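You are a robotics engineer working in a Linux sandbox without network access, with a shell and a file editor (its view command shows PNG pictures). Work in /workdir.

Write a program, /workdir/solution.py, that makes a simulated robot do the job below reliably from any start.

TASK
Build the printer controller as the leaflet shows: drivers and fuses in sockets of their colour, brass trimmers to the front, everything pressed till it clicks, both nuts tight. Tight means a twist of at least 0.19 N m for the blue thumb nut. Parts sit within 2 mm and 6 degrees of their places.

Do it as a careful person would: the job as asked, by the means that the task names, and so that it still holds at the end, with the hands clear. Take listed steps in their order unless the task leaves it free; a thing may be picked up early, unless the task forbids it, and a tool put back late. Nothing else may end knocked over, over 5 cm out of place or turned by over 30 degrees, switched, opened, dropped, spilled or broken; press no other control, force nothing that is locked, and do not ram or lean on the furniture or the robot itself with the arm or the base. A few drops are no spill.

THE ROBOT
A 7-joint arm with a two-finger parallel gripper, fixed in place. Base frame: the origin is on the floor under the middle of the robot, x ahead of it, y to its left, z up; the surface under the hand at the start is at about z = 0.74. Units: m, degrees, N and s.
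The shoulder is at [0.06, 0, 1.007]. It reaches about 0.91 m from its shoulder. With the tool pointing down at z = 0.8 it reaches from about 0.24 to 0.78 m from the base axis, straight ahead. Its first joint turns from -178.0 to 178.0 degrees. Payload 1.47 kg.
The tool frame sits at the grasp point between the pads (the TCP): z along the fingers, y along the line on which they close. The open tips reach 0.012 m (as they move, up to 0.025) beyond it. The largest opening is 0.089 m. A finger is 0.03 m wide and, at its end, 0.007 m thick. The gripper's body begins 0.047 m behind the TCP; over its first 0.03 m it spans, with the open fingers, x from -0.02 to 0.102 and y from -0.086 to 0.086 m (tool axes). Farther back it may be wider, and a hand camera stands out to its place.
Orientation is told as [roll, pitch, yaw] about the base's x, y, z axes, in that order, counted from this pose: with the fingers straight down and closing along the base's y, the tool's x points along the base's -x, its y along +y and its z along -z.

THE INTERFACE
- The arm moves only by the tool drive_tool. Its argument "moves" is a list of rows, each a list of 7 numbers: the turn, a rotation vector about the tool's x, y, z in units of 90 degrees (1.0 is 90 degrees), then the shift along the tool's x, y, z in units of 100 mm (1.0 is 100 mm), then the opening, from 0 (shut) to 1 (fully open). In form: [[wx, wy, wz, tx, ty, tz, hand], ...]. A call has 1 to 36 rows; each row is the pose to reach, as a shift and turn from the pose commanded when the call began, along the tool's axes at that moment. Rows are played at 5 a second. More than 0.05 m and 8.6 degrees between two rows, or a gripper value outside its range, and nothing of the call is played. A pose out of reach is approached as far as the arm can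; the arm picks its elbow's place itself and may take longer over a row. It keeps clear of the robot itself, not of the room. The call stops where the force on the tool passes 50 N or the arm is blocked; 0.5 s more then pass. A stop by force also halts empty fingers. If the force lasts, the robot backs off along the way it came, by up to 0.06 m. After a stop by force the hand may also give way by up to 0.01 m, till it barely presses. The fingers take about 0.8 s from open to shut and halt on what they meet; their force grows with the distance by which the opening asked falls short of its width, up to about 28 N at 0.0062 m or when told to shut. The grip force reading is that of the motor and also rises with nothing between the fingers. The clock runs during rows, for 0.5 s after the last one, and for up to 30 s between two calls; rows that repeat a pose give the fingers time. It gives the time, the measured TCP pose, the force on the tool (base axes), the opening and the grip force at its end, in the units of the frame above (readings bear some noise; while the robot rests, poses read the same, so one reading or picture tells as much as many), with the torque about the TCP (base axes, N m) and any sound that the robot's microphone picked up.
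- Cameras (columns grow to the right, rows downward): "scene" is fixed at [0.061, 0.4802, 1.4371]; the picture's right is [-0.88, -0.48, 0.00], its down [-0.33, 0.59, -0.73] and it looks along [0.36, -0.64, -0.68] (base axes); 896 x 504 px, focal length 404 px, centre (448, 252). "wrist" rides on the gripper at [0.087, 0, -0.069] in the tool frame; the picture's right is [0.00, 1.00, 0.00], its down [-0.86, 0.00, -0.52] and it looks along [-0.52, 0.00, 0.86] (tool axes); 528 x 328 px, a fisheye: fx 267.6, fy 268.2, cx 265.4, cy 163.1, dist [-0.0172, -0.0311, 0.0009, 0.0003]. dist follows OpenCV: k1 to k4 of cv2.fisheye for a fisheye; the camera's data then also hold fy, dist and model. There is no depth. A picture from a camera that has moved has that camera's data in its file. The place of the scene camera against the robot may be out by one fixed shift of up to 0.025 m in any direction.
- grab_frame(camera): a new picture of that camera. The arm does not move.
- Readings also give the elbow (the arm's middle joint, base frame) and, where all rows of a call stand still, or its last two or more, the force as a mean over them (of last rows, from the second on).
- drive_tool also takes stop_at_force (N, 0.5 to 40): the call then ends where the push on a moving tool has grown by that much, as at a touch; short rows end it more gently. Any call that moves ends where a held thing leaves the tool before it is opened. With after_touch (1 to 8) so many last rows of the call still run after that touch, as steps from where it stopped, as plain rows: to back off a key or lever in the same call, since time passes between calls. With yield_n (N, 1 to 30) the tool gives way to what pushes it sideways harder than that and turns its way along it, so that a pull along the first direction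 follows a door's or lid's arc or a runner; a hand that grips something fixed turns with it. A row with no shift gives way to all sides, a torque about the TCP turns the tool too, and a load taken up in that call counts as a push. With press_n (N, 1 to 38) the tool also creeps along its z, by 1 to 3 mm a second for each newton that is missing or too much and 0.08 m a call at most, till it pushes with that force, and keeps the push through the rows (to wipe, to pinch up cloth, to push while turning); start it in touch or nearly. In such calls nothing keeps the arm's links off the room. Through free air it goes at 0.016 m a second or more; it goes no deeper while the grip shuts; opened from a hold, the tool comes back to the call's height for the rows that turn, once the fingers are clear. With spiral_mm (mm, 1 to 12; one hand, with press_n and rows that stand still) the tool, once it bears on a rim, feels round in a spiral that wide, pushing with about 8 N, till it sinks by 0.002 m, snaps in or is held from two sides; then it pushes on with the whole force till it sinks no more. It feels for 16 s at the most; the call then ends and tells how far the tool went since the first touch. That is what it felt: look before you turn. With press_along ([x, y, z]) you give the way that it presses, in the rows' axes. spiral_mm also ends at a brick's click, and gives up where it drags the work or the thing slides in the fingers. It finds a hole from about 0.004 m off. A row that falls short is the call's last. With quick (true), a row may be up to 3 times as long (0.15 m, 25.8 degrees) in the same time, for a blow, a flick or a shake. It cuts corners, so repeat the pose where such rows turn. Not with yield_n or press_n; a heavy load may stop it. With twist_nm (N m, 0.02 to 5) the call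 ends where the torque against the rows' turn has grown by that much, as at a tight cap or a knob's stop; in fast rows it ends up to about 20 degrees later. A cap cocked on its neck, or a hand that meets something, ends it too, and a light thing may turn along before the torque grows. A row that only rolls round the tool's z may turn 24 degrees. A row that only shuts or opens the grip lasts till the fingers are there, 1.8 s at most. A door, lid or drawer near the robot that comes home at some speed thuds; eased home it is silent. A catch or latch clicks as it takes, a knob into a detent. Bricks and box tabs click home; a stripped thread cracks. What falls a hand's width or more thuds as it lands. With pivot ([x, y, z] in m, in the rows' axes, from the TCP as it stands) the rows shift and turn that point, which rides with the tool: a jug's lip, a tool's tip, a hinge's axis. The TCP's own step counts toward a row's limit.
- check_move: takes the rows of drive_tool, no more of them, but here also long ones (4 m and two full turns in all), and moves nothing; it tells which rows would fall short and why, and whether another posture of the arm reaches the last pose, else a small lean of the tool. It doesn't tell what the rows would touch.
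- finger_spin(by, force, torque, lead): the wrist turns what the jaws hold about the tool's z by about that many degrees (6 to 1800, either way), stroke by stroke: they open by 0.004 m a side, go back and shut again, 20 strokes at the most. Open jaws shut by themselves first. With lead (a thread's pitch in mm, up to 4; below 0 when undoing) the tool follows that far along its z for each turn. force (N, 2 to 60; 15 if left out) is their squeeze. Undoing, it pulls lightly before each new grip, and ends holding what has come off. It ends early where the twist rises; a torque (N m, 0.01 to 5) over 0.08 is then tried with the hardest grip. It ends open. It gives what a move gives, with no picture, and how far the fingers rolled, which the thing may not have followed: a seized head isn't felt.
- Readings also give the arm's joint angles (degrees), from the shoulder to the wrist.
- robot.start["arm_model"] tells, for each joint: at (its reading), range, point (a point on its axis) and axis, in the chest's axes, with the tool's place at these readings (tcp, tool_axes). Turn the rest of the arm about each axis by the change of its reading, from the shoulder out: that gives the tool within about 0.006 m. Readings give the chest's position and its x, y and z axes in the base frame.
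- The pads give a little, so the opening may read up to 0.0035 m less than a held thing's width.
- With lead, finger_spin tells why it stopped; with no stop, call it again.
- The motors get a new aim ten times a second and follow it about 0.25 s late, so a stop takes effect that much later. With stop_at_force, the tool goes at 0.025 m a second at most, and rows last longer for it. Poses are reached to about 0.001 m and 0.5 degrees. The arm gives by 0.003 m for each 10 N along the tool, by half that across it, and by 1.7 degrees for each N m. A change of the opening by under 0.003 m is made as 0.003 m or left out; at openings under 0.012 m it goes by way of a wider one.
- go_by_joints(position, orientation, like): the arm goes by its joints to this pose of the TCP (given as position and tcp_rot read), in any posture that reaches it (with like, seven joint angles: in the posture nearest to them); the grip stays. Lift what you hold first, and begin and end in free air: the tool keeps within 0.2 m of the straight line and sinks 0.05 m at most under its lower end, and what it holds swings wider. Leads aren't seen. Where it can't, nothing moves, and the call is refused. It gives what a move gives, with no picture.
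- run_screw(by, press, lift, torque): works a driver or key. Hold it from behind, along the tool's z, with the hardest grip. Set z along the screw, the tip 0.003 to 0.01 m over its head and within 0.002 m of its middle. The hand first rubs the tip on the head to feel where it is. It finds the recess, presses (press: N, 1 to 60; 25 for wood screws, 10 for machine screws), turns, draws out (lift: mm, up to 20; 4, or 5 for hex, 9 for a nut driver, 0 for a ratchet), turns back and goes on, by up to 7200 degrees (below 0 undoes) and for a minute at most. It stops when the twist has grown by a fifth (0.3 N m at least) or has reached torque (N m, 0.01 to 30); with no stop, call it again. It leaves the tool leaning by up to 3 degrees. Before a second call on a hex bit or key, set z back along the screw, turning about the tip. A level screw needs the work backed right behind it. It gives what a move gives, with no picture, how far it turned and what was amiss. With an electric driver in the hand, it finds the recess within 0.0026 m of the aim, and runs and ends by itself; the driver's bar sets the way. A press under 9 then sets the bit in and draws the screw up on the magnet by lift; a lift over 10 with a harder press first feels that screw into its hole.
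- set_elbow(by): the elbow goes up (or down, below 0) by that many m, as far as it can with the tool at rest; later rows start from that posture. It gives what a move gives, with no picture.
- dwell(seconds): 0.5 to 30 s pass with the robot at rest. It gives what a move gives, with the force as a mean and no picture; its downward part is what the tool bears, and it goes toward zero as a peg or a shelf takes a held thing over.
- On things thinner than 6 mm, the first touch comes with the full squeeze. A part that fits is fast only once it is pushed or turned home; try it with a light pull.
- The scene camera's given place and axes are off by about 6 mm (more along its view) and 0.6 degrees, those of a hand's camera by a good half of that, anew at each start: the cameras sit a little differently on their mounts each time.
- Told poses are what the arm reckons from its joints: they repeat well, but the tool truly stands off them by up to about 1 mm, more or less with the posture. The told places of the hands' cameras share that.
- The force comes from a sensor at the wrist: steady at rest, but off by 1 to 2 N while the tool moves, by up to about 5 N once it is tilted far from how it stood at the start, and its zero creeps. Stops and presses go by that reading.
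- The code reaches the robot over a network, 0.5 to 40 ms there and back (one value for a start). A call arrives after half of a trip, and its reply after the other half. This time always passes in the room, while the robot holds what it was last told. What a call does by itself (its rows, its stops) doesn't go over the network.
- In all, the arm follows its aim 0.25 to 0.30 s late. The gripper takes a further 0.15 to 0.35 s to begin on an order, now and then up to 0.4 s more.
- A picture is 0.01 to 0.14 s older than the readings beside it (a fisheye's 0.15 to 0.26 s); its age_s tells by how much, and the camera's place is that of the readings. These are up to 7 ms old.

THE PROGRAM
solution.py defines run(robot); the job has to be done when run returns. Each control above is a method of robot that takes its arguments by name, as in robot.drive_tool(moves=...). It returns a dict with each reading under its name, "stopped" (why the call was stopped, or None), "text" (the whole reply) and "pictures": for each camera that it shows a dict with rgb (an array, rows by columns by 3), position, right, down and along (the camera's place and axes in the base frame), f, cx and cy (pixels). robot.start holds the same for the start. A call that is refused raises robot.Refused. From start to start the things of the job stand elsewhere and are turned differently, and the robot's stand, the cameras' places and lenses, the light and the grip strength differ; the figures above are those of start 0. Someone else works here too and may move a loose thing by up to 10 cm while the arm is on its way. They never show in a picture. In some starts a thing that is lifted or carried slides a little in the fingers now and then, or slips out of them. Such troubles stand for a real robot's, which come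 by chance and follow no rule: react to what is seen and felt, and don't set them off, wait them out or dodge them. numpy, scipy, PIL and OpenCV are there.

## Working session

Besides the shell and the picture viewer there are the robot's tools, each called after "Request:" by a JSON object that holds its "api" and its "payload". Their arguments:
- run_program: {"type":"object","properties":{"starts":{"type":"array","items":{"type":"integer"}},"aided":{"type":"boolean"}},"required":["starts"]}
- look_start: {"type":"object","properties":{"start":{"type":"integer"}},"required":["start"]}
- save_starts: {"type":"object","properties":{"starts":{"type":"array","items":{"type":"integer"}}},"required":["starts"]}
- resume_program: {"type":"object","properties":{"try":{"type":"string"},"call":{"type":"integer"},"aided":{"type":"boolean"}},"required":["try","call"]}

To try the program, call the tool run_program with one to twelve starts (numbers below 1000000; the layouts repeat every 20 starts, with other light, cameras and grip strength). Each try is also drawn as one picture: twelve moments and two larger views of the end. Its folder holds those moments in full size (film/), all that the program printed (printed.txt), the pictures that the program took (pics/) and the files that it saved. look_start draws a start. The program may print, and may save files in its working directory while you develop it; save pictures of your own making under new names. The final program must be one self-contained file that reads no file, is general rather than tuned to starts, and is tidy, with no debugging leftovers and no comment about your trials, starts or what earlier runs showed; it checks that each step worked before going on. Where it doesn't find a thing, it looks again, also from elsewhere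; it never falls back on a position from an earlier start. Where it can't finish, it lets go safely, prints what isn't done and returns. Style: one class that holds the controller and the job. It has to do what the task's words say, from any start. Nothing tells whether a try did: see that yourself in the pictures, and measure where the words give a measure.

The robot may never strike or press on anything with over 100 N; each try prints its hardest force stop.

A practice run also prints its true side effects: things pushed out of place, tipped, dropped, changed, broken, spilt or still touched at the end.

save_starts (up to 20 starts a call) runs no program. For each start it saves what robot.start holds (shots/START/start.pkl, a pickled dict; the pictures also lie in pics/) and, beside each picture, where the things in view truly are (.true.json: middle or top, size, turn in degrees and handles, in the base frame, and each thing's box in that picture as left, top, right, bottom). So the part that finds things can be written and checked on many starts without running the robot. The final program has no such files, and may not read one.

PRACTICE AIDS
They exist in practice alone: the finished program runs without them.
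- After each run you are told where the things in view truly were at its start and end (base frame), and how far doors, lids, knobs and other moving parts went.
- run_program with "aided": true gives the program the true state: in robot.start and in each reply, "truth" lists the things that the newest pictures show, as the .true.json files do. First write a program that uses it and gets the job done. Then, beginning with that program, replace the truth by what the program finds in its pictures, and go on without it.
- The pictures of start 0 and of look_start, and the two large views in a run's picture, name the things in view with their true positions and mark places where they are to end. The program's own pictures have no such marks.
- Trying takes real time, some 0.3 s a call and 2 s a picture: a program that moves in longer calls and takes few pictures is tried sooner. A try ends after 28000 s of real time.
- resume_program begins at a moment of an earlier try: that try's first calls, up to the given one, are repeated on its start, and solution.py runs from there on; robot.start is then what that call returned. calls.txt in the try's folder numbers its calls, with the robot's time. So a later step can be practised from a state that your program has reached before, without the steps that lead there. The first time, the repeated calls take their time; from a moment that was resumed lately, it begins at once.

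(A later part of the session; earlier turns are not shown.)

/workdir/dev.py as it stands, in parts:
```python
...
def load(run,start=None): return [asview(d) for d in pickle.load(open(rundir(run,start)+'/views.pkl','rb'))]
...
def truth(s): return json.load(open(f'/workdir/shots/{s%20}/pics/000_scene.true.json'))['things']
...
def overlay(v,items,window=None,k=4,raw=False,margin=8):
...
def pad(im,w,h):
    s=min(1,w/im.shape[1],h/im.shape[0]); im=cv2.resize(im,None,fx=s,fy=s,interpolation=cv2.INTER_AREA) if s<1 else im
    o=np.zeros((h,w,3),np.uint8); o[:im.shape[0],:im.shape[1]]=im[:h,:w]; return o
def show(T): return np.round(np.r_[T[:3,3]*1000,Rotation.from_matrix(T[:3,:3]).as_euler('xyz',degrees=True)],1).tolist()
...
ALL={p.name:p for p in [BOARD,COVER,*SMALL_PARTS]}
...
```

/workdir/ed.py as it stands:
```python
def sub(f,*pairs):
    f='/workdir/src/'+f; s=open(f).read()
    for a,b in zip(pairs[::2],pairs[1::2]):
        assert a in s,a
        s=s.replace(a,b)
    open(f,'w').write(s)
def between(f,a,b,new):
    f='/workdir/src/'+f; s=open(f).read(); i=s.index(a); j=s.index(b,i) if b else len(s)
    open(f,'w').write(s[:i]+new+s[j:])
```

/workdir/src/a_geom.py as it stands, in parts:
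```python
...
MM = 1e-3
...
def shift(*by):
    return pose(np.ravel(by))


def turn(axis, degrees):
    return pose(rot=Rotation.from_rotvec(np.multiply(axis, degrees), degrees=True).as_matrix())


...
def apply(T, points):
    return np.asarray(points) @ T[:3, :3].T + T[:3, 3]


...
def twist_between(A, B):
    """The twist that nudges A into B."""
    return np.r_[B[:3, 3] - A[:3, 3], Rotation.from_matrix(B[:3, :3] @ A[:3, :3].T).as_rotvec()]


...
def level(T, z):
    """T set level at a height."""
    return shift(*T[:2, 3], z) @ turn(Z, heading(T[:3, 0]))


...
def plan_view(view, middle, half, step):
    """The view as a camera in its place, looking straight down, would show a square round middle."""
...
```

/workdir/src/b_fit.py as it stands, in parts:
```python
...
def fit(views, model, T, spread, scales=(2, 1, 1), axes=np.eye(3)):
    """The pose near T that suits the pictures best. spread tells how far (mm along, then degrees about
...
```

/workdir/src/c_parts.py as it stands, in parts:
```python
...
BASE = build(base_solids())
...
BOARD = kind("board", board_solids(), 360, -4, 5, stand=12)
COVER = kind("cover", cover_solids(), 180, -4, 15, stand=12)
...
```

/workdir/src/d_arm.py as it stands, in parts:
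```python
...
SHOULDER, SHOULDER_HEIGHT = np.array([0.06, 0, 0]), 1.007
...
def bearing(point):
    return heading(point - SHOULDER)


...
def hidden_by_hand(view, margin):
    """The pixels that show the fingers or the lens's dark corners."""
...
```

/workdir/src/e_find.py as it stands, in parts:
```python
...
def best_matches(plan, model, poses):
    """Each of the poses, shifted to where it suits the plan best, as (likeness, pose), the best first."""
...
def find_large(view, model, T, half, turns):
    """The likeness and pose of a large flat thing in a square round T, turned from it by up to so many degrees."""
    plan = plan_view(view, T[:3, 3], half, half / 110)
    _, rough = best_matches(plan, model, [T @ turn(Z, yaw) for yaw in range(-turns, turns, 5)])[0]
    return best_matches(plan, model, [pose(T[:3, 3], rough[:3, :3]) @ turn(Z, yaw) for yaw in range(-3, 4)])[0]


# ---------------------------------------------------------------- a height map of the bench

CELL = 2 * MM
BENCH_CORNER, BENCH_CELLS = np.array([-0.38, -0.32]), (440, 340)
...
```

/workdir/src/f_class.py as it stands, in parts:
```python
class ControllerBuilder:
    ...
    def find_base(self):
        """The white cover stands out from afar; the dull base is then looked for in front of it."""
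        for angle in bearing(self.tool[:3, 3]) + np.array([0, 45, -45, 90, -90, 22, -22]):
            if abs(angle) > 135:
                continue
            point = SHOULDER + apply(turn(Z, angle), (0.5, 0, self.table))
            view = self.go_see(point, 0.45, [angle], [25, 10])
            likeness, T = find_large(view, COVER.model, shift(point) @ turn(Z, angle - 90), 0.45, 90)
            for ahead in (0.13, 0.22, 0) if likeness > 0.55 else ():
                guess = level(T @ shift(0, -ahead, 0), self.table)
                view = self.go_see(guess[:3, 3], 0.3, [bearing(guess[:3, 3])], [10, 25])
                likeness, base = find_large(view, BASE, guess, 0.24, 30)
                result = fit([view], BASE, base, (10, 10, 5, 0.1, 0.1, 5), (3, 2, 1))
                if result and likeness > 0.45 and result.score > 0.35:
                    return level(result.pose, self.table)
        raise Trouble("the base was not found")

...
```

```bash
cd /workdir && cat > t.py <<'E'
from dev import *
vs=load('025',19)
table=0.74
for v in vs: v.hidden=hidden_by_hand(v,9)
print(truth(19)[0])
ims=[]
for a,idx in ((0,(1,2,3)),(4,(5,6,7))):
    v=vs[a]; angle=bearing(v.tool[:3,3])
    point = SHOULDER + apply(turn(Z, angle), (0.5, 0, table))
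    lk,T=find_large(v, COVER.model, shift(point) @ turn(Z, angle - 90), 0.45, 90)
    print('cover',lk,show(T))
    for ahead,i in zip((0.13,0.22,0),idx):
        guess = level(T @ shift(0, -ahead, 0), table)
        lk,base=find_large(vs[i],BASE,guess,0.24,30)
        r=fit([vs[i]],BASE,base,(10,10,5,0.1,0.1,5),(3,2,1))
        print(i,lk,show(base),r and (r.score,show(r.pose)))
        ims.append(overlay(vs[i],[(BASE,base)],(0,0,528,328),k=1))
cv2.imwrite('v/a.png',np.vstack([np.hstack(ims[:3]),np.hstack(ims[3:])]))
E
python3 t.py
```

```text
{'name': 'controller cover', 'centre': [0.394, 0.503, 0.756], 'size': [0.23, 0.058, 0.008], 'yaw': -47.0, 'tilt': 0, 'foot_top_z': [0.752, 0.76], 'box': [291, 257, 347, 361]}
cover 0.8868137001991272 [386.4, 514.2, 740.0, 0.0, 0.0, -46.9]
1 0.6694205403327942 [394.1, 342.4, 740.0, 0.0, 0.0, -45.9] (np.float64(0.254437271081318), [390.0, 344.1, 738.5, 0.0, -0.0, -45.3])
2 0.34770655632019043 [374.2, 304.9, 740.0, 0.0, 0.0, -67.9] (np.float64(0.05472478644125034), [376.7, 304.9, 744.0, -0.0, -0.0, -68.3])
3 0.354973167181015 [388.6, 577.5, 740.0, 0.0, 0.0, -41.9] (np.float64(0.39208055067424596), [397.6, 576.2, 739.2, 0.0, -0.0, -46.9])
cover 0.9024521708488464 [393.1, 500.5, 740.0, 0.0, 0.0, -46.8]
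5 0.6809260845184326 [394.3, 341.8, 740.0, 0.0, 0.0, -45.8] (np.float64(0.25029560060939837), [391.2, 341.8, 737.4, 0.0, 0.0, -45.4])
6 0.3442760407924652 [372.3, 308.6, 740.0, 0.0, 0.0, -67.8] (np.float64(0.09723069907502291), [371.7, 310.0, 738.2, -0.0, 0.0, -70.7])
7 0.3589836061000824 [393.1, 581.2, 740.0, 0.0, 0.0, -45.8] (np.float64(0.37275170426814397), [394.4, 581.7, 744.8, 0.0, 0.0, -47.0])
```

View /workdir/v/a.png

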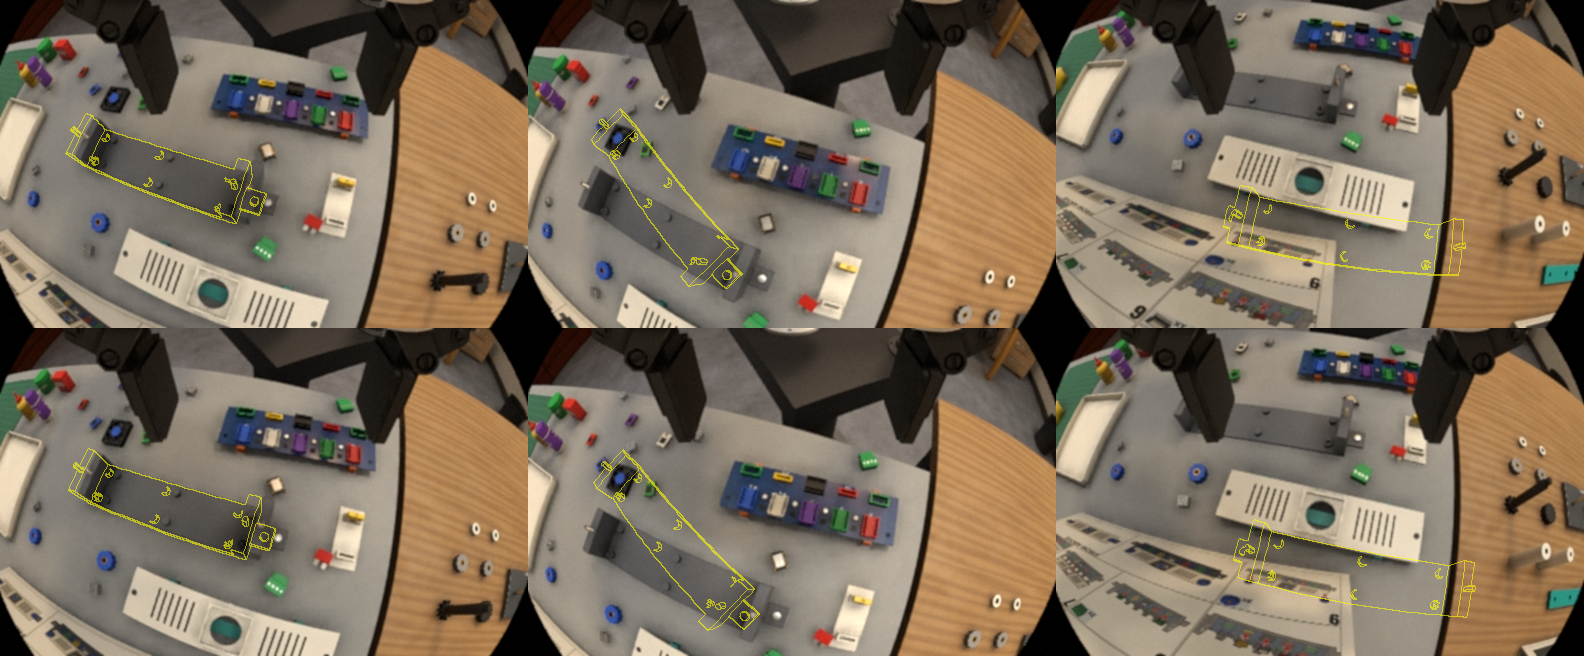

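```bash
cd /workdir && cat > t2.py <<'E'
from ed import *
between('e_find.py','    plan = plan_view(view, T[:3, 3], half, half / 110)','\n\n# ---------------------------------------------------------------- a height','''    for half, yaws in ((half, range(-turns, turns, 5)), (0.19, range(-3, 4))):
        plan = plan_view(view, T[:3, 3], half, half / 110)
        score, T = best_matches(plan, model, [T @ turn(Z, yaw) for yaw in yaws])[0]
    return score, T
''')
sub('f_class.py','find_large(view, BASE, guess, 0.24, 30)','find_large(view, BASE, guess, 0.3, 30)')
E
python3 t2.py; sed -i 's/guess,0.24,30/guess,0.3,30/' t.py; python3 t.py; python3 - <<'E'
from dev import *
for s in range(20):
    t={x['name']:x for x in truth(s)}
    st=pickle.load(open(f'/workdir/shots/{s}/start.pkl','rb'))
    print(s,[ (t[n]['centre'],t[n]['yaw']) for n in ('controller cover','controller board') if n in t], st['chest position'])
E
```

```text
{'name': 'controller cover', 'centre': [0.394, 0.503, 0.756], 'size': [0.23, 0.058, 0.008], 'yaw': -47.0, 'tilt': 0, 'foot_top_z': [0.752, 0.76], 'box': [291, 257, 347, 361]}
cover 0.8829774856567383 [388.2, 510.7, 740.0, 0.0, 0.0, -46.9]
1 0.79282146692276 [380.4, 356.6, 740.0, 0.0, 0.0, -45.9] (np.float64(0.8014894268662063), [383.1, 350.4, 736.5, 0.0, 0.1, -45.2])
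2 0.8625117540359497 [380.6, 351.2, 740.0, 0.0, 0.0, -44.9] (np.float64(0.7850651152668278), [383.1, 349.7, 737.3, 0.0, 0.2, -45.2])
3 0.23370330035686493 [384.0, 352.6, 740.0, 0.0, 0.0, -44.9] (np.float64(0.756085656936258), [382.2, 349.5, 735.7, 0.1, 0.0, -45.1])
cover 0.8930291533470154 [391.4, 502.2, 740.0, 0.0, 0.0, -46.8]
5 0.7732464075088501 [380.9, 354.5, 740.0, 0.0, 0.0, -45.8] (np.float64(0.8110770834799194), [383.0, 350.2, 737.0, -0.0, 0.0, -45.1])
6 0.8392016291618347 [380.0, 353.9, 740.0, 0.0, 0.0, -45.8] (np.float64(0.7955812696349074), [383.4, 350.0, 736.7, 0.0, 0.1, -45.4])
7 0.23126938939094543 [383.0, 353.7, 740.0, 0.0, 0.0, -44.8] (np.float64(0.7775385088673925), [381.6, 350.0, 735.4, 0.1, 0.0, -45.2])
0 [([0.545, 0.011, 0.756], -92.0), ([0.279, 0.102, 0.757], -88.0)] [0.0001, 0.0, 1.0072]
1 [([0.527, 0.458, 0.756], -48.0), ([0.282, 0.339, 0.757], -43.0)] [0.0, -0.0001, 1.0071]
2 [([0.521, 0.096, 0.756], -88.0), ([0.264, 0.191, 0.757], -87.0)] [-0.0, -0.0, 1.0068]
3 [([0.479, 0.51, 0.756], -45.0), ([0.192, 0.389, 0.757], -48.0)] [-0.0, -0.0001, 1.0069]
4 [([0.422, 0.556, 0.756], -50.0), ([0.152, 0.459, 0.757], -42.0)] [0.0, -0.0, 1.0071]
5 [([0.594, 0.098, 0.756], -93.0), ([0.318, 0.197, 0.757], -91.0)] [-0.0001, 0.0, 1.0072]
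6 [([0.448, 0.515, 0.756], -48.0), ([0.193, 0.436, 0.757], -47.0)] [0.0001, -0.0001, 1.007]
7 [([0.479, 0.505, 0.756], -42.0), ([0.204, 0.373, 0.757], -41.0)] [-0.0001, 0.0, 1.0069]
8 [([0.339, 0.548, 0.756], -48.0), ([0.087, 0.453, 0.757], -48.0)] [0.0, 0.0001, 1.007]
9 [([0.42, 0.49, 0.756], -45.0), ([0.207, 0.349, 0.757], -45.0)] [-0.0002, 0.0, 1.0071]
10 [([0.325, 0.587, 0.756], -50.0), ([0.108, 0.474, 0.757], -38.0)] [0.0001, -0.0001, 1.0072]
11 [([0.626, 0.004, 0.756], -107.0), ([0.315, 0.078, 0.757], -102.0)] [0.0, -0.0, 1.007]
12 [([0.396, 0.54, 0.756], -42.0), ([0.239, 0.415, 0.757], -47.0)] [-0.0, -0.0, 1.0071]
13 [([0.557, 0.046, 0.756], -94.0), ([0.325, 0.064, 0.757], -88.0)] [0.0001, -0.0002, 1.0069]
14 [([0.594, 0.025, 0.756], -90.0), ([0.349, 0.149, 0.757], -88.0)] [0.0, -0.0, 1.0069]
15 [([0.418, 0.581, 0.756], -43.0), ([0.181, 0.461, 0.757], -39.0)] [-0.0001, -0.0, 1.007]
16 [([0.624, 0.029, 0.756], -84.0), ([0.327, 0.158, 0.757], -101.0)] [0.0002, 0.0001, 1.007]
17 [([0.376, 0.548, 0.756], -38.0), ([0.206, 0.409, 0.757], -46.0)] [-0.0, 0.0001, 1.0069]
18 [([0.59, -0.009, 0.756], -86.0), ([0.323, 0.091, 0.757], -84.0)] [-0.0, -0.0, 1.007]
19 [([0.394, 0.503, 0.756], -47.0), ([0.209, 0.348, 0.757], -40.0)] [0.0001, 0.0, 1.0071]
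```

```bash
cd /workdir && ./nt 025 7 | head -70; ls runs/025_start7 runs/025_start7/film; 
```

```text
base [423.3 387.3 740.0 0.0 0.0 -45.0] mount [1.3 3.2 0. ] 45 spots
==== checkpoint 0 call 128 real 88 sim 54
inspect board [204.1 373.3 752.1 -0.1 -0.0 -40.9] 0.72
grip board [-0.0 0.0 17.7 180.0 0.0 0.0] cost 116 w 58.0 gap 63.0 share 0.67 skew 0 -30 direct
hover [204.4 373.2 752.0 -0.0 0.0 -41.0] 0.64 'off' [0.4 -0.1]
short 0.6
TROUBLE board it slipped out of the fingers
inspect board [120.6 378.8 755.4 -0.5 -0.4 -36.8] 0.12
inspect board [181.4 275.3 747.4 -4.1 1.2 -45.9] 0.41
grip board [-0.0 0.0 17.7 180.0 0.0 0.0] cost 8119 w 58.0 gap 63.0 share 0.67 skew 0 -30 direct
hover [183.1 277.1 752.0 -0.0 -0.0 -45.1] 0.05 'off' [-0.3 -0.4]
TROUBLE board it is no longer where it was
inspect board [110.4 370.2 755.1 -0.9 -0.1 -36.9] 0.12
inspect board [102.9 411.6 753.9 -1.0 1.0 -52.3] 0.12
inspect board [423.0 387.5 752.0 -0.9 0.1 -45.1] 0.76
grip board [4.0 0.0 17.7 180.0 0.0 0.0] cost 32 w 58.0 gap 68.0 share 0.83 skew 0 -30 direct
hover [423.2 387.4 752.2 -0.1 0.0 -45.3] 0.66 'off' [0.1 -0.1]
short -1.0
in hand 0.56 [-0.1 0.4 -0.2] [-0.2 -0.1 0.2] gap 0.0
offered [0.3 0.7 1.1]
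pressed [0.3 0.1 -0.1] True
==== checkpoint 11 call 323 real 256 sim 149
ranked red fuse 0.89 [269.3 539.6]
inspect red fuse [280.0 534.4 744.8 -1.2 -0.5 135.1] 0.52 0.82 True
grip red fuse [0.0 0.0 35.0 180.0 0.0 0.0] cost 0 w 5.0 gap 15.0 share 0.67 skew 0 -19 direct
hover [280.0 534.0 745.0 -0.0 0.0 135.0] 0.56 'off' [0.1 -0.1]
short 0.5
in hand 0.12 [0.9 0.2 0.1] [0. -1. 0.] gap 0.0
[0.9 9.1][0.9 9.1][1. 9.2][1. 9.3][1. 9.3][0.5 9.3][0.4 9.3][0.5 9.2][0.5 9.2][0.4 9.2][0.8 9.2][1. 9.1][1.7 9.1][1.6 9.2][1.5 9.2][1.5 9.2][1.2 9.2][0.6 9.3][0.3 9.3][0.1 9.2]offered [0.2 -0.3 8.7]
spiralled [0.3 -0.2 5.2]
TROUBLE red fuse it did not go into its place
put down [338.4 350.6 740.0 -0.0 0.0 45.0] cost -996 touch 3.6
ranked red fuse 1.2 [338.4 350.6]
inspect red fuse [339.7 350.4 741.7 87.7 -0.4 -134.9] 0.81 0.88 True
grip red fuse [0.0 23.6 9.5 90.0 -90.0 0.0] cost 300 w 18.8 gap 28.8 share 0.65 skew 0 -12 
hover [339.4 350.5 742.5 90.0 -0.0 -134.4] 0.91 'off' [-0.5 0.2]
short 1.1
put down [439.9 255.3 742.5 90.0 -0.0 -120.0] cost -781 touch -0.2
inspect red fuse [440.3 255.7 742.1 88.5 1.4 -119.3] 0.82 0.96 True
grip red fuse [-0.0 23.7 26.9 180.0 30.0 90.0] cost 0 w 18.8 gap 28.8 share 0 skew 0 0 slanted direct
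hover [439.7 255.1 742.5 90.0 0.0 -119.6] 0.87 'off' [-0.6 -0.6]
slant touch -1.0343643745439035
short -0.0
in hand 0.53 [0.9 -0.1 -0.6] [0. 0.4 -0.1] gap 0.0
[-0.3 5.1][-0.2 5.1][-0.2 5.1][-0.2 5.2][-0.2 5.1][-0.3 5.2][-0.5 5. ][-0.3 4.6][-0.3 4.7][-0.2 4.8][-0.2 4.8][-0.1 4.9][0.1 5. ][0. 5. ][-0. 4.9][-0.1 5.3][-0.1 4.9][-0.2 4.8][-0.2 4.8][-0.3 4.7]offered [0.3 -0.3 4.1]
spiralled [-0.5 -1.2 0.6]
pressed [-0.4 -1.2 -2.9] True
==== checkpoint 12 call 482 real 430 sim 272
ranked yellow fuse 1.04 [250.7 536.7]
inspect yellow fuse [230.5 522.5 743.5 86.8 11.7 122.7] 0.67 0.92 True
grip yellow fuse [3.1 23.3 8.9 93.2 15.0 12.6] cost 1721 w 22.7 gap 32.7 share 0.67 skew 15 10 
hover [230.8 522.3 743.5 86.8 11.7 123.7] 0.62 'off' [0.4 -0.2]
short -0.3
put down [315.2 391.4 744.0 86.8 11.7 29.4] cost -733 touch -0.9
inspect yellow fuse [308.9 386.0 741.9 88.5 0.2 45.2] 0.82 0.95 True
grip yellow fuse [-0.0 23.7 26.9 -180.0 30.0 90.0] cost 0 w 18.8 gap 28.8 share 0 skew 0 0 slanted direct
hover [309.4 385.7 742.5 90.0 0.0 45.5] 0.89 'off' [0.6 -0.4]
slant touch -0.8211140462388
short 0.2
in hand 0.46 [0.2 0.4 -0.2] [-0. -3.2 0. ] gap 0.0
[0.3 5.2][0.4 4.8][0.5 4.8][0.3 5. ][0.3 5. ][0.3 4.8][0.2 4.7][0.3 4.6][0.3 4.6][0.3 4.7][0.4 4.7][0.5 4.8][0.5 4.7][0.7 4.8][0.7 4.7][0.6 5. ][0.6 5. ][0.5 5. ][0.5 4.9][0.4 4.8]offered [0.2 -0.4 4.1]
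spiralled [0.2 -0.5 0.1]
pressed [-0.7 -0.7 -3.6] True
==== checkpoint 3 call 580 real 552 sim 349
runs/025_start7:
calls.txt
film
film.png
log.txt
pics
printed.txt
solution.py
state_0.pkl
state_11.pkl
state_12.pkl
state_3.pkl
survey_0.pkl
survey_11.pkl
views.pkl

runs/025_start7/film:
00_0s.png
01_24s.png
02_66s.png
03_89s.png
04_145s.png
05_185s.png
06_260s.png
07_351s.png
08_506s.png
09_630s.png
10_846s.png
11_895s.png
```

```bash
cd /workdir && cat > t.py <<'E'
from dev import *
vs=[v for v in load('025',7) if 'check_hold' in v.name]
ims=[]
for v in vs:
    part=ALL[v.part]
    print(v.number,v.part,round(v.gap/MM,1),show(v.hold))
    T=v.tool@v.hold
    for dz in (0,2,4,6,8,10):
        r=fit([v],part.model,shift(0,0,-dz*MM)@T,(1.5,0.7,1.5,0.5,4,0.5),axes=v.tool[:3,:3])
        if r:
            tw=twist_between(T,r.pose); print('  ',dz,round(r.score,2),round(r.gain,2),tw[:3]/MM,np.degrees(tw[3:]))
    ims.append(pad(overlay(v,[(part.model,T)],k=2 if part is BOARD else 6,margin=20),530,330))
while len(ims)%3: ims.append(ims[0]*0)
cv2.imwrite('v/a.png',np.vstack([np.hstack(ims[i:i+3]) for i in range(0,len(ims),3)]))
E
python3 t.py; ./lg 025 7 128 175
```

```text
27 board 52.4 [-0.3, 0.0, 18.4, 180.0, 0.0, 0.0]
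   0 0.26 23.08 [-0.23  0.56 -1.4 ] [ 0.73 -1.21 -0.34]
   2 0.42 36.9 [ 0.14  0.4  -3.07] [ 1.32  0.66 -0.25]
   4 0.59 51.45 [-0.   -0.12 -5.38] [-0.18  0.17  0.13]
   6 0.59 51.4 [-0.   -0.1  -5.42] [-0.11  0.15  0.14]
   8 0.59 51.49 [-0.   -0.09 -5.43] [-0.08  0.14  0.14]
   10 0.53 45.77 [ 0.14 -0.28 -5.44] [-1.42  0.28  0.  ]
55 board 58.0 [-4.0, 0.0, 17.1, 180.0, 0.0, 0.0]
   0 0.56 52.23 [-0.35 -0.19  0.17] [-0.1   0.22 -0.21]
   2 0.56 52.13 [-0.36 -0.18  0.14] [-0.07  0.21 -0.2 ]
   4 0.22 20.27 [ 0.45  0.59 -2.65] [-1.02  0.45 -0.41]
   6 0.21 19.28 [ 1.09 -0.03 -3.34] [-0.42 -0.08 -0.31]
   8 0.17 14.21 [ 0.46 -0.35 -6.51] [-0.62 -0.98  0.09]
   10 0.19 15.24 [ 0.79 -0.07 -8.92] [-0.64 -0.68 -0.56]
59 red fuse 5.3 [0.6, -0.0, 35.4, -180.0, 0.0, 0.0]
   0 0.12 0.03 [-0.29  0.66 -0.29] [-1.01 -0.98 -0.03]
   2 0.13 0.03 [ 0.15  0.22 -1.63] [-0.    0.02 -0.02]
   4 0.25 0.09 [ 0.18  0.72 -4.44] [-0.02  0.01 -0.05]
   6 0.25 0.09 [ 0.69  0.17 -5.65] [ 0.66  0.68 -0.05]
   8 0.17 0.11 [-0.06  1.02 -8.49] [-0.7  -0.65 -0.07]
   10 0.19 0.13 [  0.23   0.68 -10.11] [-0.23 -0.18 -0.07]
66 red fuse 18.9 [-7.1, 0.0, 35.4, -150.0, -0.0, 90.0]
   0 0.54 2.98 [-1.61 -1.74  0.41] [-0.21  0.1   0.02]
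   2 0.5 2.76 [ 0.25 -0.01 -1.03] [ 4.19 -4.33 -0.  ]
   4 0.5 2.81 [ 0.29  0.02 -1.1 ] [ 4.13 -4.24 -0.01]
   6 0.04 0.1 [-0.88  0.53 -6.47] [ 0.03 -0.08 -0.01]
   8 0.03 0.09 [-0.1  -0.84 -9.46] [ 0.36 -0.33 -0.  ]
   10 0.04 0.13 [ 0.47 -0.62 -9.94] [ 0.37 -0.34 -0.02]
73 yellow fuse 18.9 [-7.3, 0.0, 35.3, -150.0, -0.0, 90.0]
   0 0.46 3.02 [-0.96 -0.32  0.37] [ 3.02 -3.06 -0.02]
   2 0.39 2.72 [-0.11  0.58 -1.24] [ 4.9  -4.82 -0.05]
   4 0.39 2.69 [ 0.11  0.78 -1.38] [ 4.16 -4.09 -0.04]
   6 0.13 0.76 [ 0.36 -0.27 -6.04] [ 1.11 -1.14 -0.  ]
   8 0.13 0.76 [ 0.76  0.12 -6.36] [ 0.55 -0.58 -0.  ]
   10 0.03 0.2 [ -0.27  -0.37 -11.49] [ 1.39 -1.41 -0.  ]
130 mend_posture<close_views 6 479.3 22.1 958.8 [0.1, 0.0, -135.0] F [0.2, -0.1, -0.4] g 88.7 q7 -23
# mend [ 75. -24. -65. 127. -24.  65. -23.]
131 mend_posture<close_views go_by_joints [0.4793850165408018, 0.022720209089517357, 0.96] [np.float64(3.1009710345793584), -15, 0, 130, 0, 60, np.float64(-42.05505607104632)] [0, 0, np.float64(-134.8439728943743)] 479.5 22.6 959.
# mended [  9.  -9.  -5. 128.  -1.  61. -41.] ((0.00019409127000401762), (0.20769938222691015))
135 travel<close_views 15 193.7 376.7 868.5 [0.1, 0.1, -120.2] F [0.0, -0.1, -0.1] g 88.7 q7 7
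140 travel<close_views 17 199.3 380.5 866.6 [0.0, 0.0, 150.1] F [0.0, 0.3, -0.6] g 88.7 q7 96
# inspect board ([204.1, 373.3, 752.1, -0.1, -0.0, -40.9], (0.72))
# grip board [-0.0, 0.0, 17.7, 180.0, 0.0, 0.0] cost 116 w 58.0 gap 63.0 share 0.67 skew 0 -30  direct
145 travel<take 4 204.4 373.3 791.2 [0.3, 0.0, 139.3] F [0.0, 0.1, -0.3] g 62.7 q7 116
# hover ([204.4, 373.2, 752.0, -0.0, 0.0, -41.0], (0.64), 'off', ([ 0.4, -0.1]))
148 creep<take 11 5 204.7 373.4 770.3 [0.1, 0.0, 138.8] F [0.1, -0.3, -0.3] g 62.7 q7 120
# short 0.6
150 set_gap<take 3 204.8 373.2 770.4 [0.1, 0.0, 138.8] F [0.0, -0.2, -0.2] g 58.0 q7 120
151 lift<take 5 204.5 373.0 781.9 [0.1, 0.0, 138.8] F [0.1, -0.2, -1.2] g 58.0 q7 118
153 travel<offer 16 423.4 386.9 786.4 [0.0, 0.2, 135.0] F [-0.1, -0.7, -1.1] g 52.4 q7 103
# TROUBLE board it slipped out of the fingers
157 set_gap<recover 3 423.0 386.9 786.6 [0.0, 0.2, 135.1] F [-0.2, -0.4, -0.1] g 58.5 q7 103
158 lift<recover 4 423.3 386.7 816.5 [0.0, 0.2, 135.1] F [-0.2, -0.1, -0.5] g 58.5 q7 102
161 travel<close_views 10 199.7 380.9 867.8 [-0.3, -0.1, 149.9] F [0.0, -0.4, -0.3] g 88.7 q7 96
166 travel<close_views 17 194.7 376.5 868.1 [0.3, -0.2, -120.2] F [-0.1, 0.1, -0.3] g 88.7 q7 7
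# inspect board ([120.6, 378.8, 755.4, -0.5, -0.4, -36.8], (0.12))
171 travel<close_views 3 197.7 370.0 868.2 [-0.2, -0.1, -119.7] F [-0.2, -0.3, -0.4] g 88.7 q7 5
```

View /workdir/v/a.png

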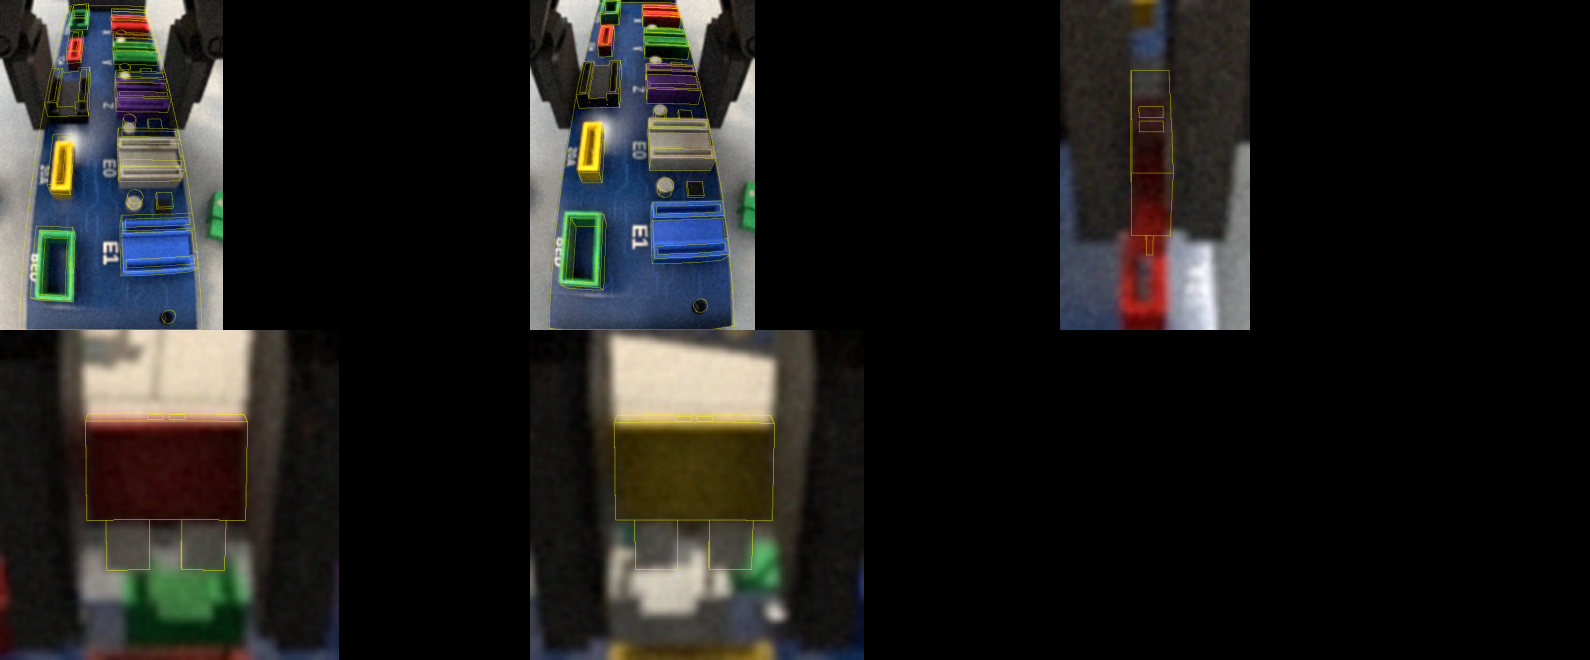

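```bash
cd /workdir && grep -h "^[0-9]* press<insert [0-9]* 10 3" runs/*/log.txt | sed 's/.*q7 [-0-9]* //' | cut -c1-420 | sort | uniq | head -40; ./nt 025 11 | tail -25 | cut -c1-200
```

```text
the tool went since the first touch: [-0.0001, -0.0003, -0.0026]
the tool went since the first touch: [-0.0001, -0.0012, -0.0042] stopped in row 6: it sank and bears again, or is held from two sides; the commanded pose is now the measured one
the tool went since the first touch: [-0.0002, -0.0001, -0.0039]
the tool went since the first touch: [-0.0004, 0.0003, -0.0036] stopped in row 6: it sank and bears again, or is held from two sides; the commanded pose is now the measured one
the tool went since the first touch: [-0.0007, 0.0018, -0.0054] heard: snap stopped in row 6: it sank and bears again, or is held from two sides; the commanded pose is now the measured one
the tool went since the first touch: [-0.0012, -0.0011, -0.0051] heard: snap stopped in row 6: it sank and bears again, or is held from two sides; the commanded pose is now the measured one
the tool went since the first touch: [-0.0013, 0.0, -0.0036]
the tool went since the first touch: [-0.0014, -0.0001, -0.006] stopped in row 6: it sank and bears again, or is held from two sides; the commanded pose is now the measured one
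the tool went since the first touch: [-0.0018, -0.001, -0.0047] heard: snap stopped in row 6: it sank and bears again, or is held from two sides; the commanded pose is now the measured one
the tool went since the first touch: [-0.0019, 0.001, -0.0048] heard: snap stopped in row 6: it sank and bears again, or is held from two sides; the commanded pose is now the measured one
the tool went since the first touch: [-0.0021, 0.0001, -0.004]
the tool went since the first touch: [-0.0048, 0.0006, -0.0086] stopped in row 6: it sank and bears again, or is held from two sides; the commanded pose is now the measured one
the tool went since the first touch: [0.0002, 0.0004, -0.0045] stopped in row 6: it sank and bears again, or is held from two sides; the commanded pose is now the measured one
the tool went since the first touch: [0.0003, 0.0003, -0.0035]
the tool went since the first touch: [0.0006, 0.001, -0.0037]
the tool went since the first touch: [0.0008, 0.0023, -0.0045]
the tool went since the first touch: [0.0017, 0.001, -0.0047]
the tool went since the first touch: [0.0018, -0.001, -0.0042]
the tool went since the first touch: [0.002, -0.0008, -0.0055]
short 0.4
in hand 0.61 [-0.2 0.7 -0.1] [0.1 -0.2 -0.3] gap 0.0
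offered [0.5 0.7 1.5]
pressed [0.4 0.3 0.1] True
==== checkpoint 11 call 168 real 118 sim 75
ranked red fuse 1.05 [506.4 174.9]
inspect red fuse [500.6 172.3 742.5 80.3 -12.6 -139.7] 0.47 0.87 True
grip red fuse [-3.7 24.4 5.3 -103.3 44.2 157.8] cost 918 w 25.3 gap 35.3 share 0.82 skew 45 1 
hover [500.2 172.1 742.5 80.3 -12.6 -139.8] 0.49 'off' [-0.5 -0.2]
short -0.1
put down [399.6 -57.5 743.3 80.3 -12.6 -27.9] cost -810 touch -1.3
inspect red fuse [398.7 -55.4 742.1 90.7 1.1 -29.8] 0.79 0.95 True
grip red fuse [-0.0 23.7 26.9 -180.0 30.0 90.0] cost 0 w 18.8 gap 28.8 share 0 skew 0 0 slanted direct
hover [400.5 -55.2 742.5 90.0 0.0 -29.3] 0.85 'off' [1.7 0.1]
slant touch 0.1886560698806683
short 1.3
in hand 0.76 [-0.1 0.6 -0.7] [0.1 -2.2 -0.2] gap 0.0
[0.1 4.5][0.8 4.7][0.8 4.5][1. 4.3][0.9 4.7][0.8 4.8][0.7 4.8][0.7 4.8][0.8 4.3][0.9 4. ][1. 4.1][1.1 3.9][1.1 3.9][1.1 4.1][1. 4.2][1. 4.7][0.9 5. ][0.9 4.6][-2.1 3.8][-2.1 3.6]offered [-0.7 -2.1 2. 
pressed [-0.6 -1.8 -5.4] False
TROUBLE red fuse the arm stopped short
ranked red fuse 1.04 [485.9 192.9]
TROUBLE red fuse the arm stopped short
ranked red fuse 1.04 [485.9 192.9]
TROUBLE red fuse the arm stopped short
END Traceback most recent call last:
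```

```bash
cd /workdir && grep -n "pressed \[-0.6" runs/025_start11/log.txt; awk '/slant touch/{on=1} on' runs/025_start11/log.txt | grep -v "press<comb\|# comb\|picture" | head -40 | cut -c1-330; python3 - <<'E'
import pickle
st=pickle.load(open('/workdir/shots/0/start.pkl','rb'))
for j in st['arm_model']['joints'] if isinstance(st['arm_model'],dict) and 'joints' in st['arm_model'] else [st['arm_model']]: print(j)
print({k:v for k,v in st['arm_model'].items() if k!='joints'} if isinstance(st['arm_model'],dict) else '')
E
```

```text
185:# pressed [-0.6 -1.8 -5.4] False
# slant touch 0.1886560698806683
226 settle<take 1 387.9 -78.6 766.7 [-0.2, 60.1, -119.3] F [0.6, 0.2, 0.8] g 28.4 q7 -167
228 settle<take 1 387.7 -78.8 767.5 [-0.2, 60.1, -119.4] F [0.5, 0.1, 0.5] g 28.4 q7 -167
# short 1.3
231 set_gap<take 3 387.2 -78.7 767.4 [-0.2, 60.1, -119.9] F [0.1, -0.2, 1.1] g 18.9 q7 -167
232 lift<take 5 387.2 -78.2 778.7 [-0.3, 60.1, -119.9] F [0.2, 0.3, 0.4] g 18.9 q7 -165
233 check travel<offer row 8 (row 8: joint 7 at its end (1 is at the shoulder); short by 0.005 m and 0.0 degrees; another posture of th
235 travel<offer 22 411.6 -34.4 831.4 [-35.2, -9.7, 120.5] F [0.3, -0.1, 0.4] g 18.9 q7 -14
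236 travel<offer 20 428.6 12.6 798.3 [-0.3, -30.2, 0.7] F [0.4, 0.5, 0.7] g 18.9 q7 55
# in hand 0.76 [-0.1  0.6 -0.7] [ 0.1 -2.2 -0.2] gap 0.0
239 settle<offer 1 428.9 12.1 790.0 [0.2, -30.0, 0.8] F [0.6, 0.4, 0.6] g 18.9 q7 58
241 creep<feel 13 4 429.4 12.5 786.6 [0.2, -30.0, 0.8] F [-0.3, 0.2, 1.8] g 18.9 q7 59 stopped in row 6: TOUCH
263 press<insert 6 7 426.8 12.9 784.2 [0.2, -30.1, 0.8] F [-2.6, 0.8, 6.6] g 18.9 q7 60
# offered [-0.7 -2.1  2. ]
264 press<insert 6 16 426.6 12.8 782.3 [0.2, -30.5, 0.7] F [-6.8, 1.2, 16.7] g 18.9 q7 60
265 press<insert 6 26 427.1 12.8 776.8 [0.3, -30.9, 0.8] F [-6.0, 0.7, 21.6] g 18.9 q7 60
# pressed [-0.6 -1.8 -5.4] False
266 press<insert 6 3 427.1 12.7 777.5 [0.2, -30.2, 0.8] F [1.5, 1.3, 3.1] g 18.9 q7 61
267 set_gap<release 3 426.6 12.3 777.3 [0.2, -30.2, 0.8] F [0.2, 0.3, 1.0] g 28.1 q7 61
268 lift<release 4 426.9 12.8 807.2 [0.2, -30.2, 0.8] F [0.5, 0.3, 0.4] g 28.1 q7 51
270 travel<push_home 22 440.6 12.2 828.7 [-10.8, 10.5, 134.9] F [0.6, 0.7, 1.3] g 0.0 q7 -63
271 travel<push_home 22 449.1 13.5 828.2 [2.7, 1.3, -115.4] F [0.7, 0.3, 0.5] g 0.0 q7 -175 out of reach, approached as far as the arm can: row 18 (row 18: joint 6, 7 at its end (1 is at the shoulder); short by 0.003 m and 7.0 degrees)
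# TROUBLE red fuse the arm stopped short
273 set_gap<recover 3 449.1 13.4 828.2 [2.7, 1.3, -115.5] F [0.7, 0.5, 0.5] g 5.9 q7 -175
274 lift<recover 4 448.1 15.1 857.7 [2.7, 1.3, -115.5] F [0.6, 0.4, 0.5] g 5.9 q7 -175
# ranked red fuse 1.04 [485.9, 192.9]
275 check mend_posture<close_views row 2, 3, 4, 5 (row 2: joint 6, 7 at its end (1 is at the shoulder); short by 0.036 m and 1.0 degrees; another p
276 mend_posture<close_views 3 448.0 16.0 869.4 [3.0, 1.2, -115.7] F [0.4, 0.5, 0.6] g 88.3 q7 -175 out of reach, approached as far as the arm can: row 1 (row 1: joint 6, 7 at its end (1 is at the shoulder); short by 0.023 m and 1.0 degrees)
# TROUBLE red fuse the arm stopped short
278 set_gap<recover 3 448.0 16.0 869.3 [3.0, 1.2, -115.7] F [0.6, 0.6, 0.7] g 88.3 q7 -175
279 lift<recover 4 446.0 17.6 890.9 [3.0, 1.2, -116.2] F [0.3, 0.3, 1.3] g 88.3 q7 -175 out of reach, approached as far as the arm can: row 4 (row 4: joint 6, 7 at its end (1 is at the shoulder); short by 0.008 m and 0.0 degrees)
# ranked red fuse 1.04 [485.9, 192.9]
280 check mend_posture<close_views row 2, 3, 4 (row 2: joint 6, 7 at its end (1 is at the shoulder); short by 0.034 m and 2.0 degrees; another post
281 mend_posture<close_views 3 445.4 18.2 903.0 [3.6, 1.2, -116.2] F [0.4, 0.0, 0.6] g 88.3 q7 -175 out of reach, approached as far as the arm can: row 1 (row 1: joint 6, 7 at its end (1 is at the shoulder); short by 0.021 m and 0.0 degrees)
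# TROUBLE red fuse the arm stopped short
283 set_gap<recover 3 445.4 18.1 902.9 [3.6, 1.2, -116.2] F [0.0, 0.3, 0.8] g 88.3 q7 -175
284 lift<recover 4 443.4 19.5 917.1 [3.6, 1.2, -116.7] F [0.5, 0.0, 0.7] g 88.3 q7 -175 out of reach, approached as far as the arm can: row 3 (row 3: joint 6, 7 at its end (1 is at the shoulder); short by 0.008 m and 0.0 degrees)
# END Traceback (most recent call last):
  File "solution.py", line 1523, in fit_part
    (self.screw_on if part is NUT else self.insert)(self.fetch(part, seat))
{'at': [75.04, -46.43, -42.76, 118.16, -29.81, 98.26, -142.18], 'range': [[-175.0, 175.0], [-116.0, 118.0], [-175.0, 175.0], [-3.0, 181.0], [-175.0, 175.0], [-95.0, 178.0], [-175.0, 175.0]], 'point': [[0.06, 0.0, 0.0], [0.06, 0.0, 0.0], [0.0052, -0.2051, 0.202], [0.0465, -0.1886, 0.2299], [0.3302, -0.0171, 0.3456], [0.3302, -0.0171, 0.3456], [0.3903, 0.0295, 0.2486]], 'axis': [[0.0, 0.0, 1.0], [-0.9661, 0.2581, 0.0], [-0.187, -0.6999, 0.6893], [-0.5885, 0.6416, 0.4919], [0.7817, 0.6069, 0.1436], [-0.6133, 0.7899, 0.0], [-0.0001, -0.0001, -1.0]], 'slides': [False, False, False, False, False, False, False], 'tcp': [0.3903, 0.0295, 0.0988], 'tool_axes': [[-1.0, -0.0001, 0.0001], [-0.0001, 1.0, -0.0001], [-0.0001, -0.0001, -1.0]]}
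{'at': [75.04, -46.43, -42.76, 118.16, -29.81, 98.26, -142.18], 'range': [[-175.0, 175.0], [-116.0, 118.0], [-175.0, 175.0], [-3.0, 181.0], [-175.0, 175.0], [-95.0, 178.0], [-175.0, 175.0]], 'point': [[0.06, 0.0, 0.0], [0.06, 0.0, 0.0], [0.0052, -0.2051, 0.202], [0.0465, -0.1886, 0.2299], [0.3302, -0.0171, 0.3456], [0.3302, -0.0171, 0.3456], [0.3903, 0.0295, 0.2486]], 'axis': [[0.0, 0.0, 1.0], [-0.9661, 0.2581, 0.0], [-0.187, -0.6999, 0.6893], [-0.5885, 0.6416, 0.4919], [0.7817, 0.6069, 0.1436], [-0.6133, 0.7899, 0.0], [-0.0001, -0.0001, -1.0]], 'slides': [False, False, False, False, False, False, False], 'tcp': [0.3903, 0.0295, 0.0988], 'tool_axes': [[-1.0, -0.0001, 0.0001], [-0.0001, 1.0, -0.0001], [-0.0001, -0.0001, -1.0]]}
```

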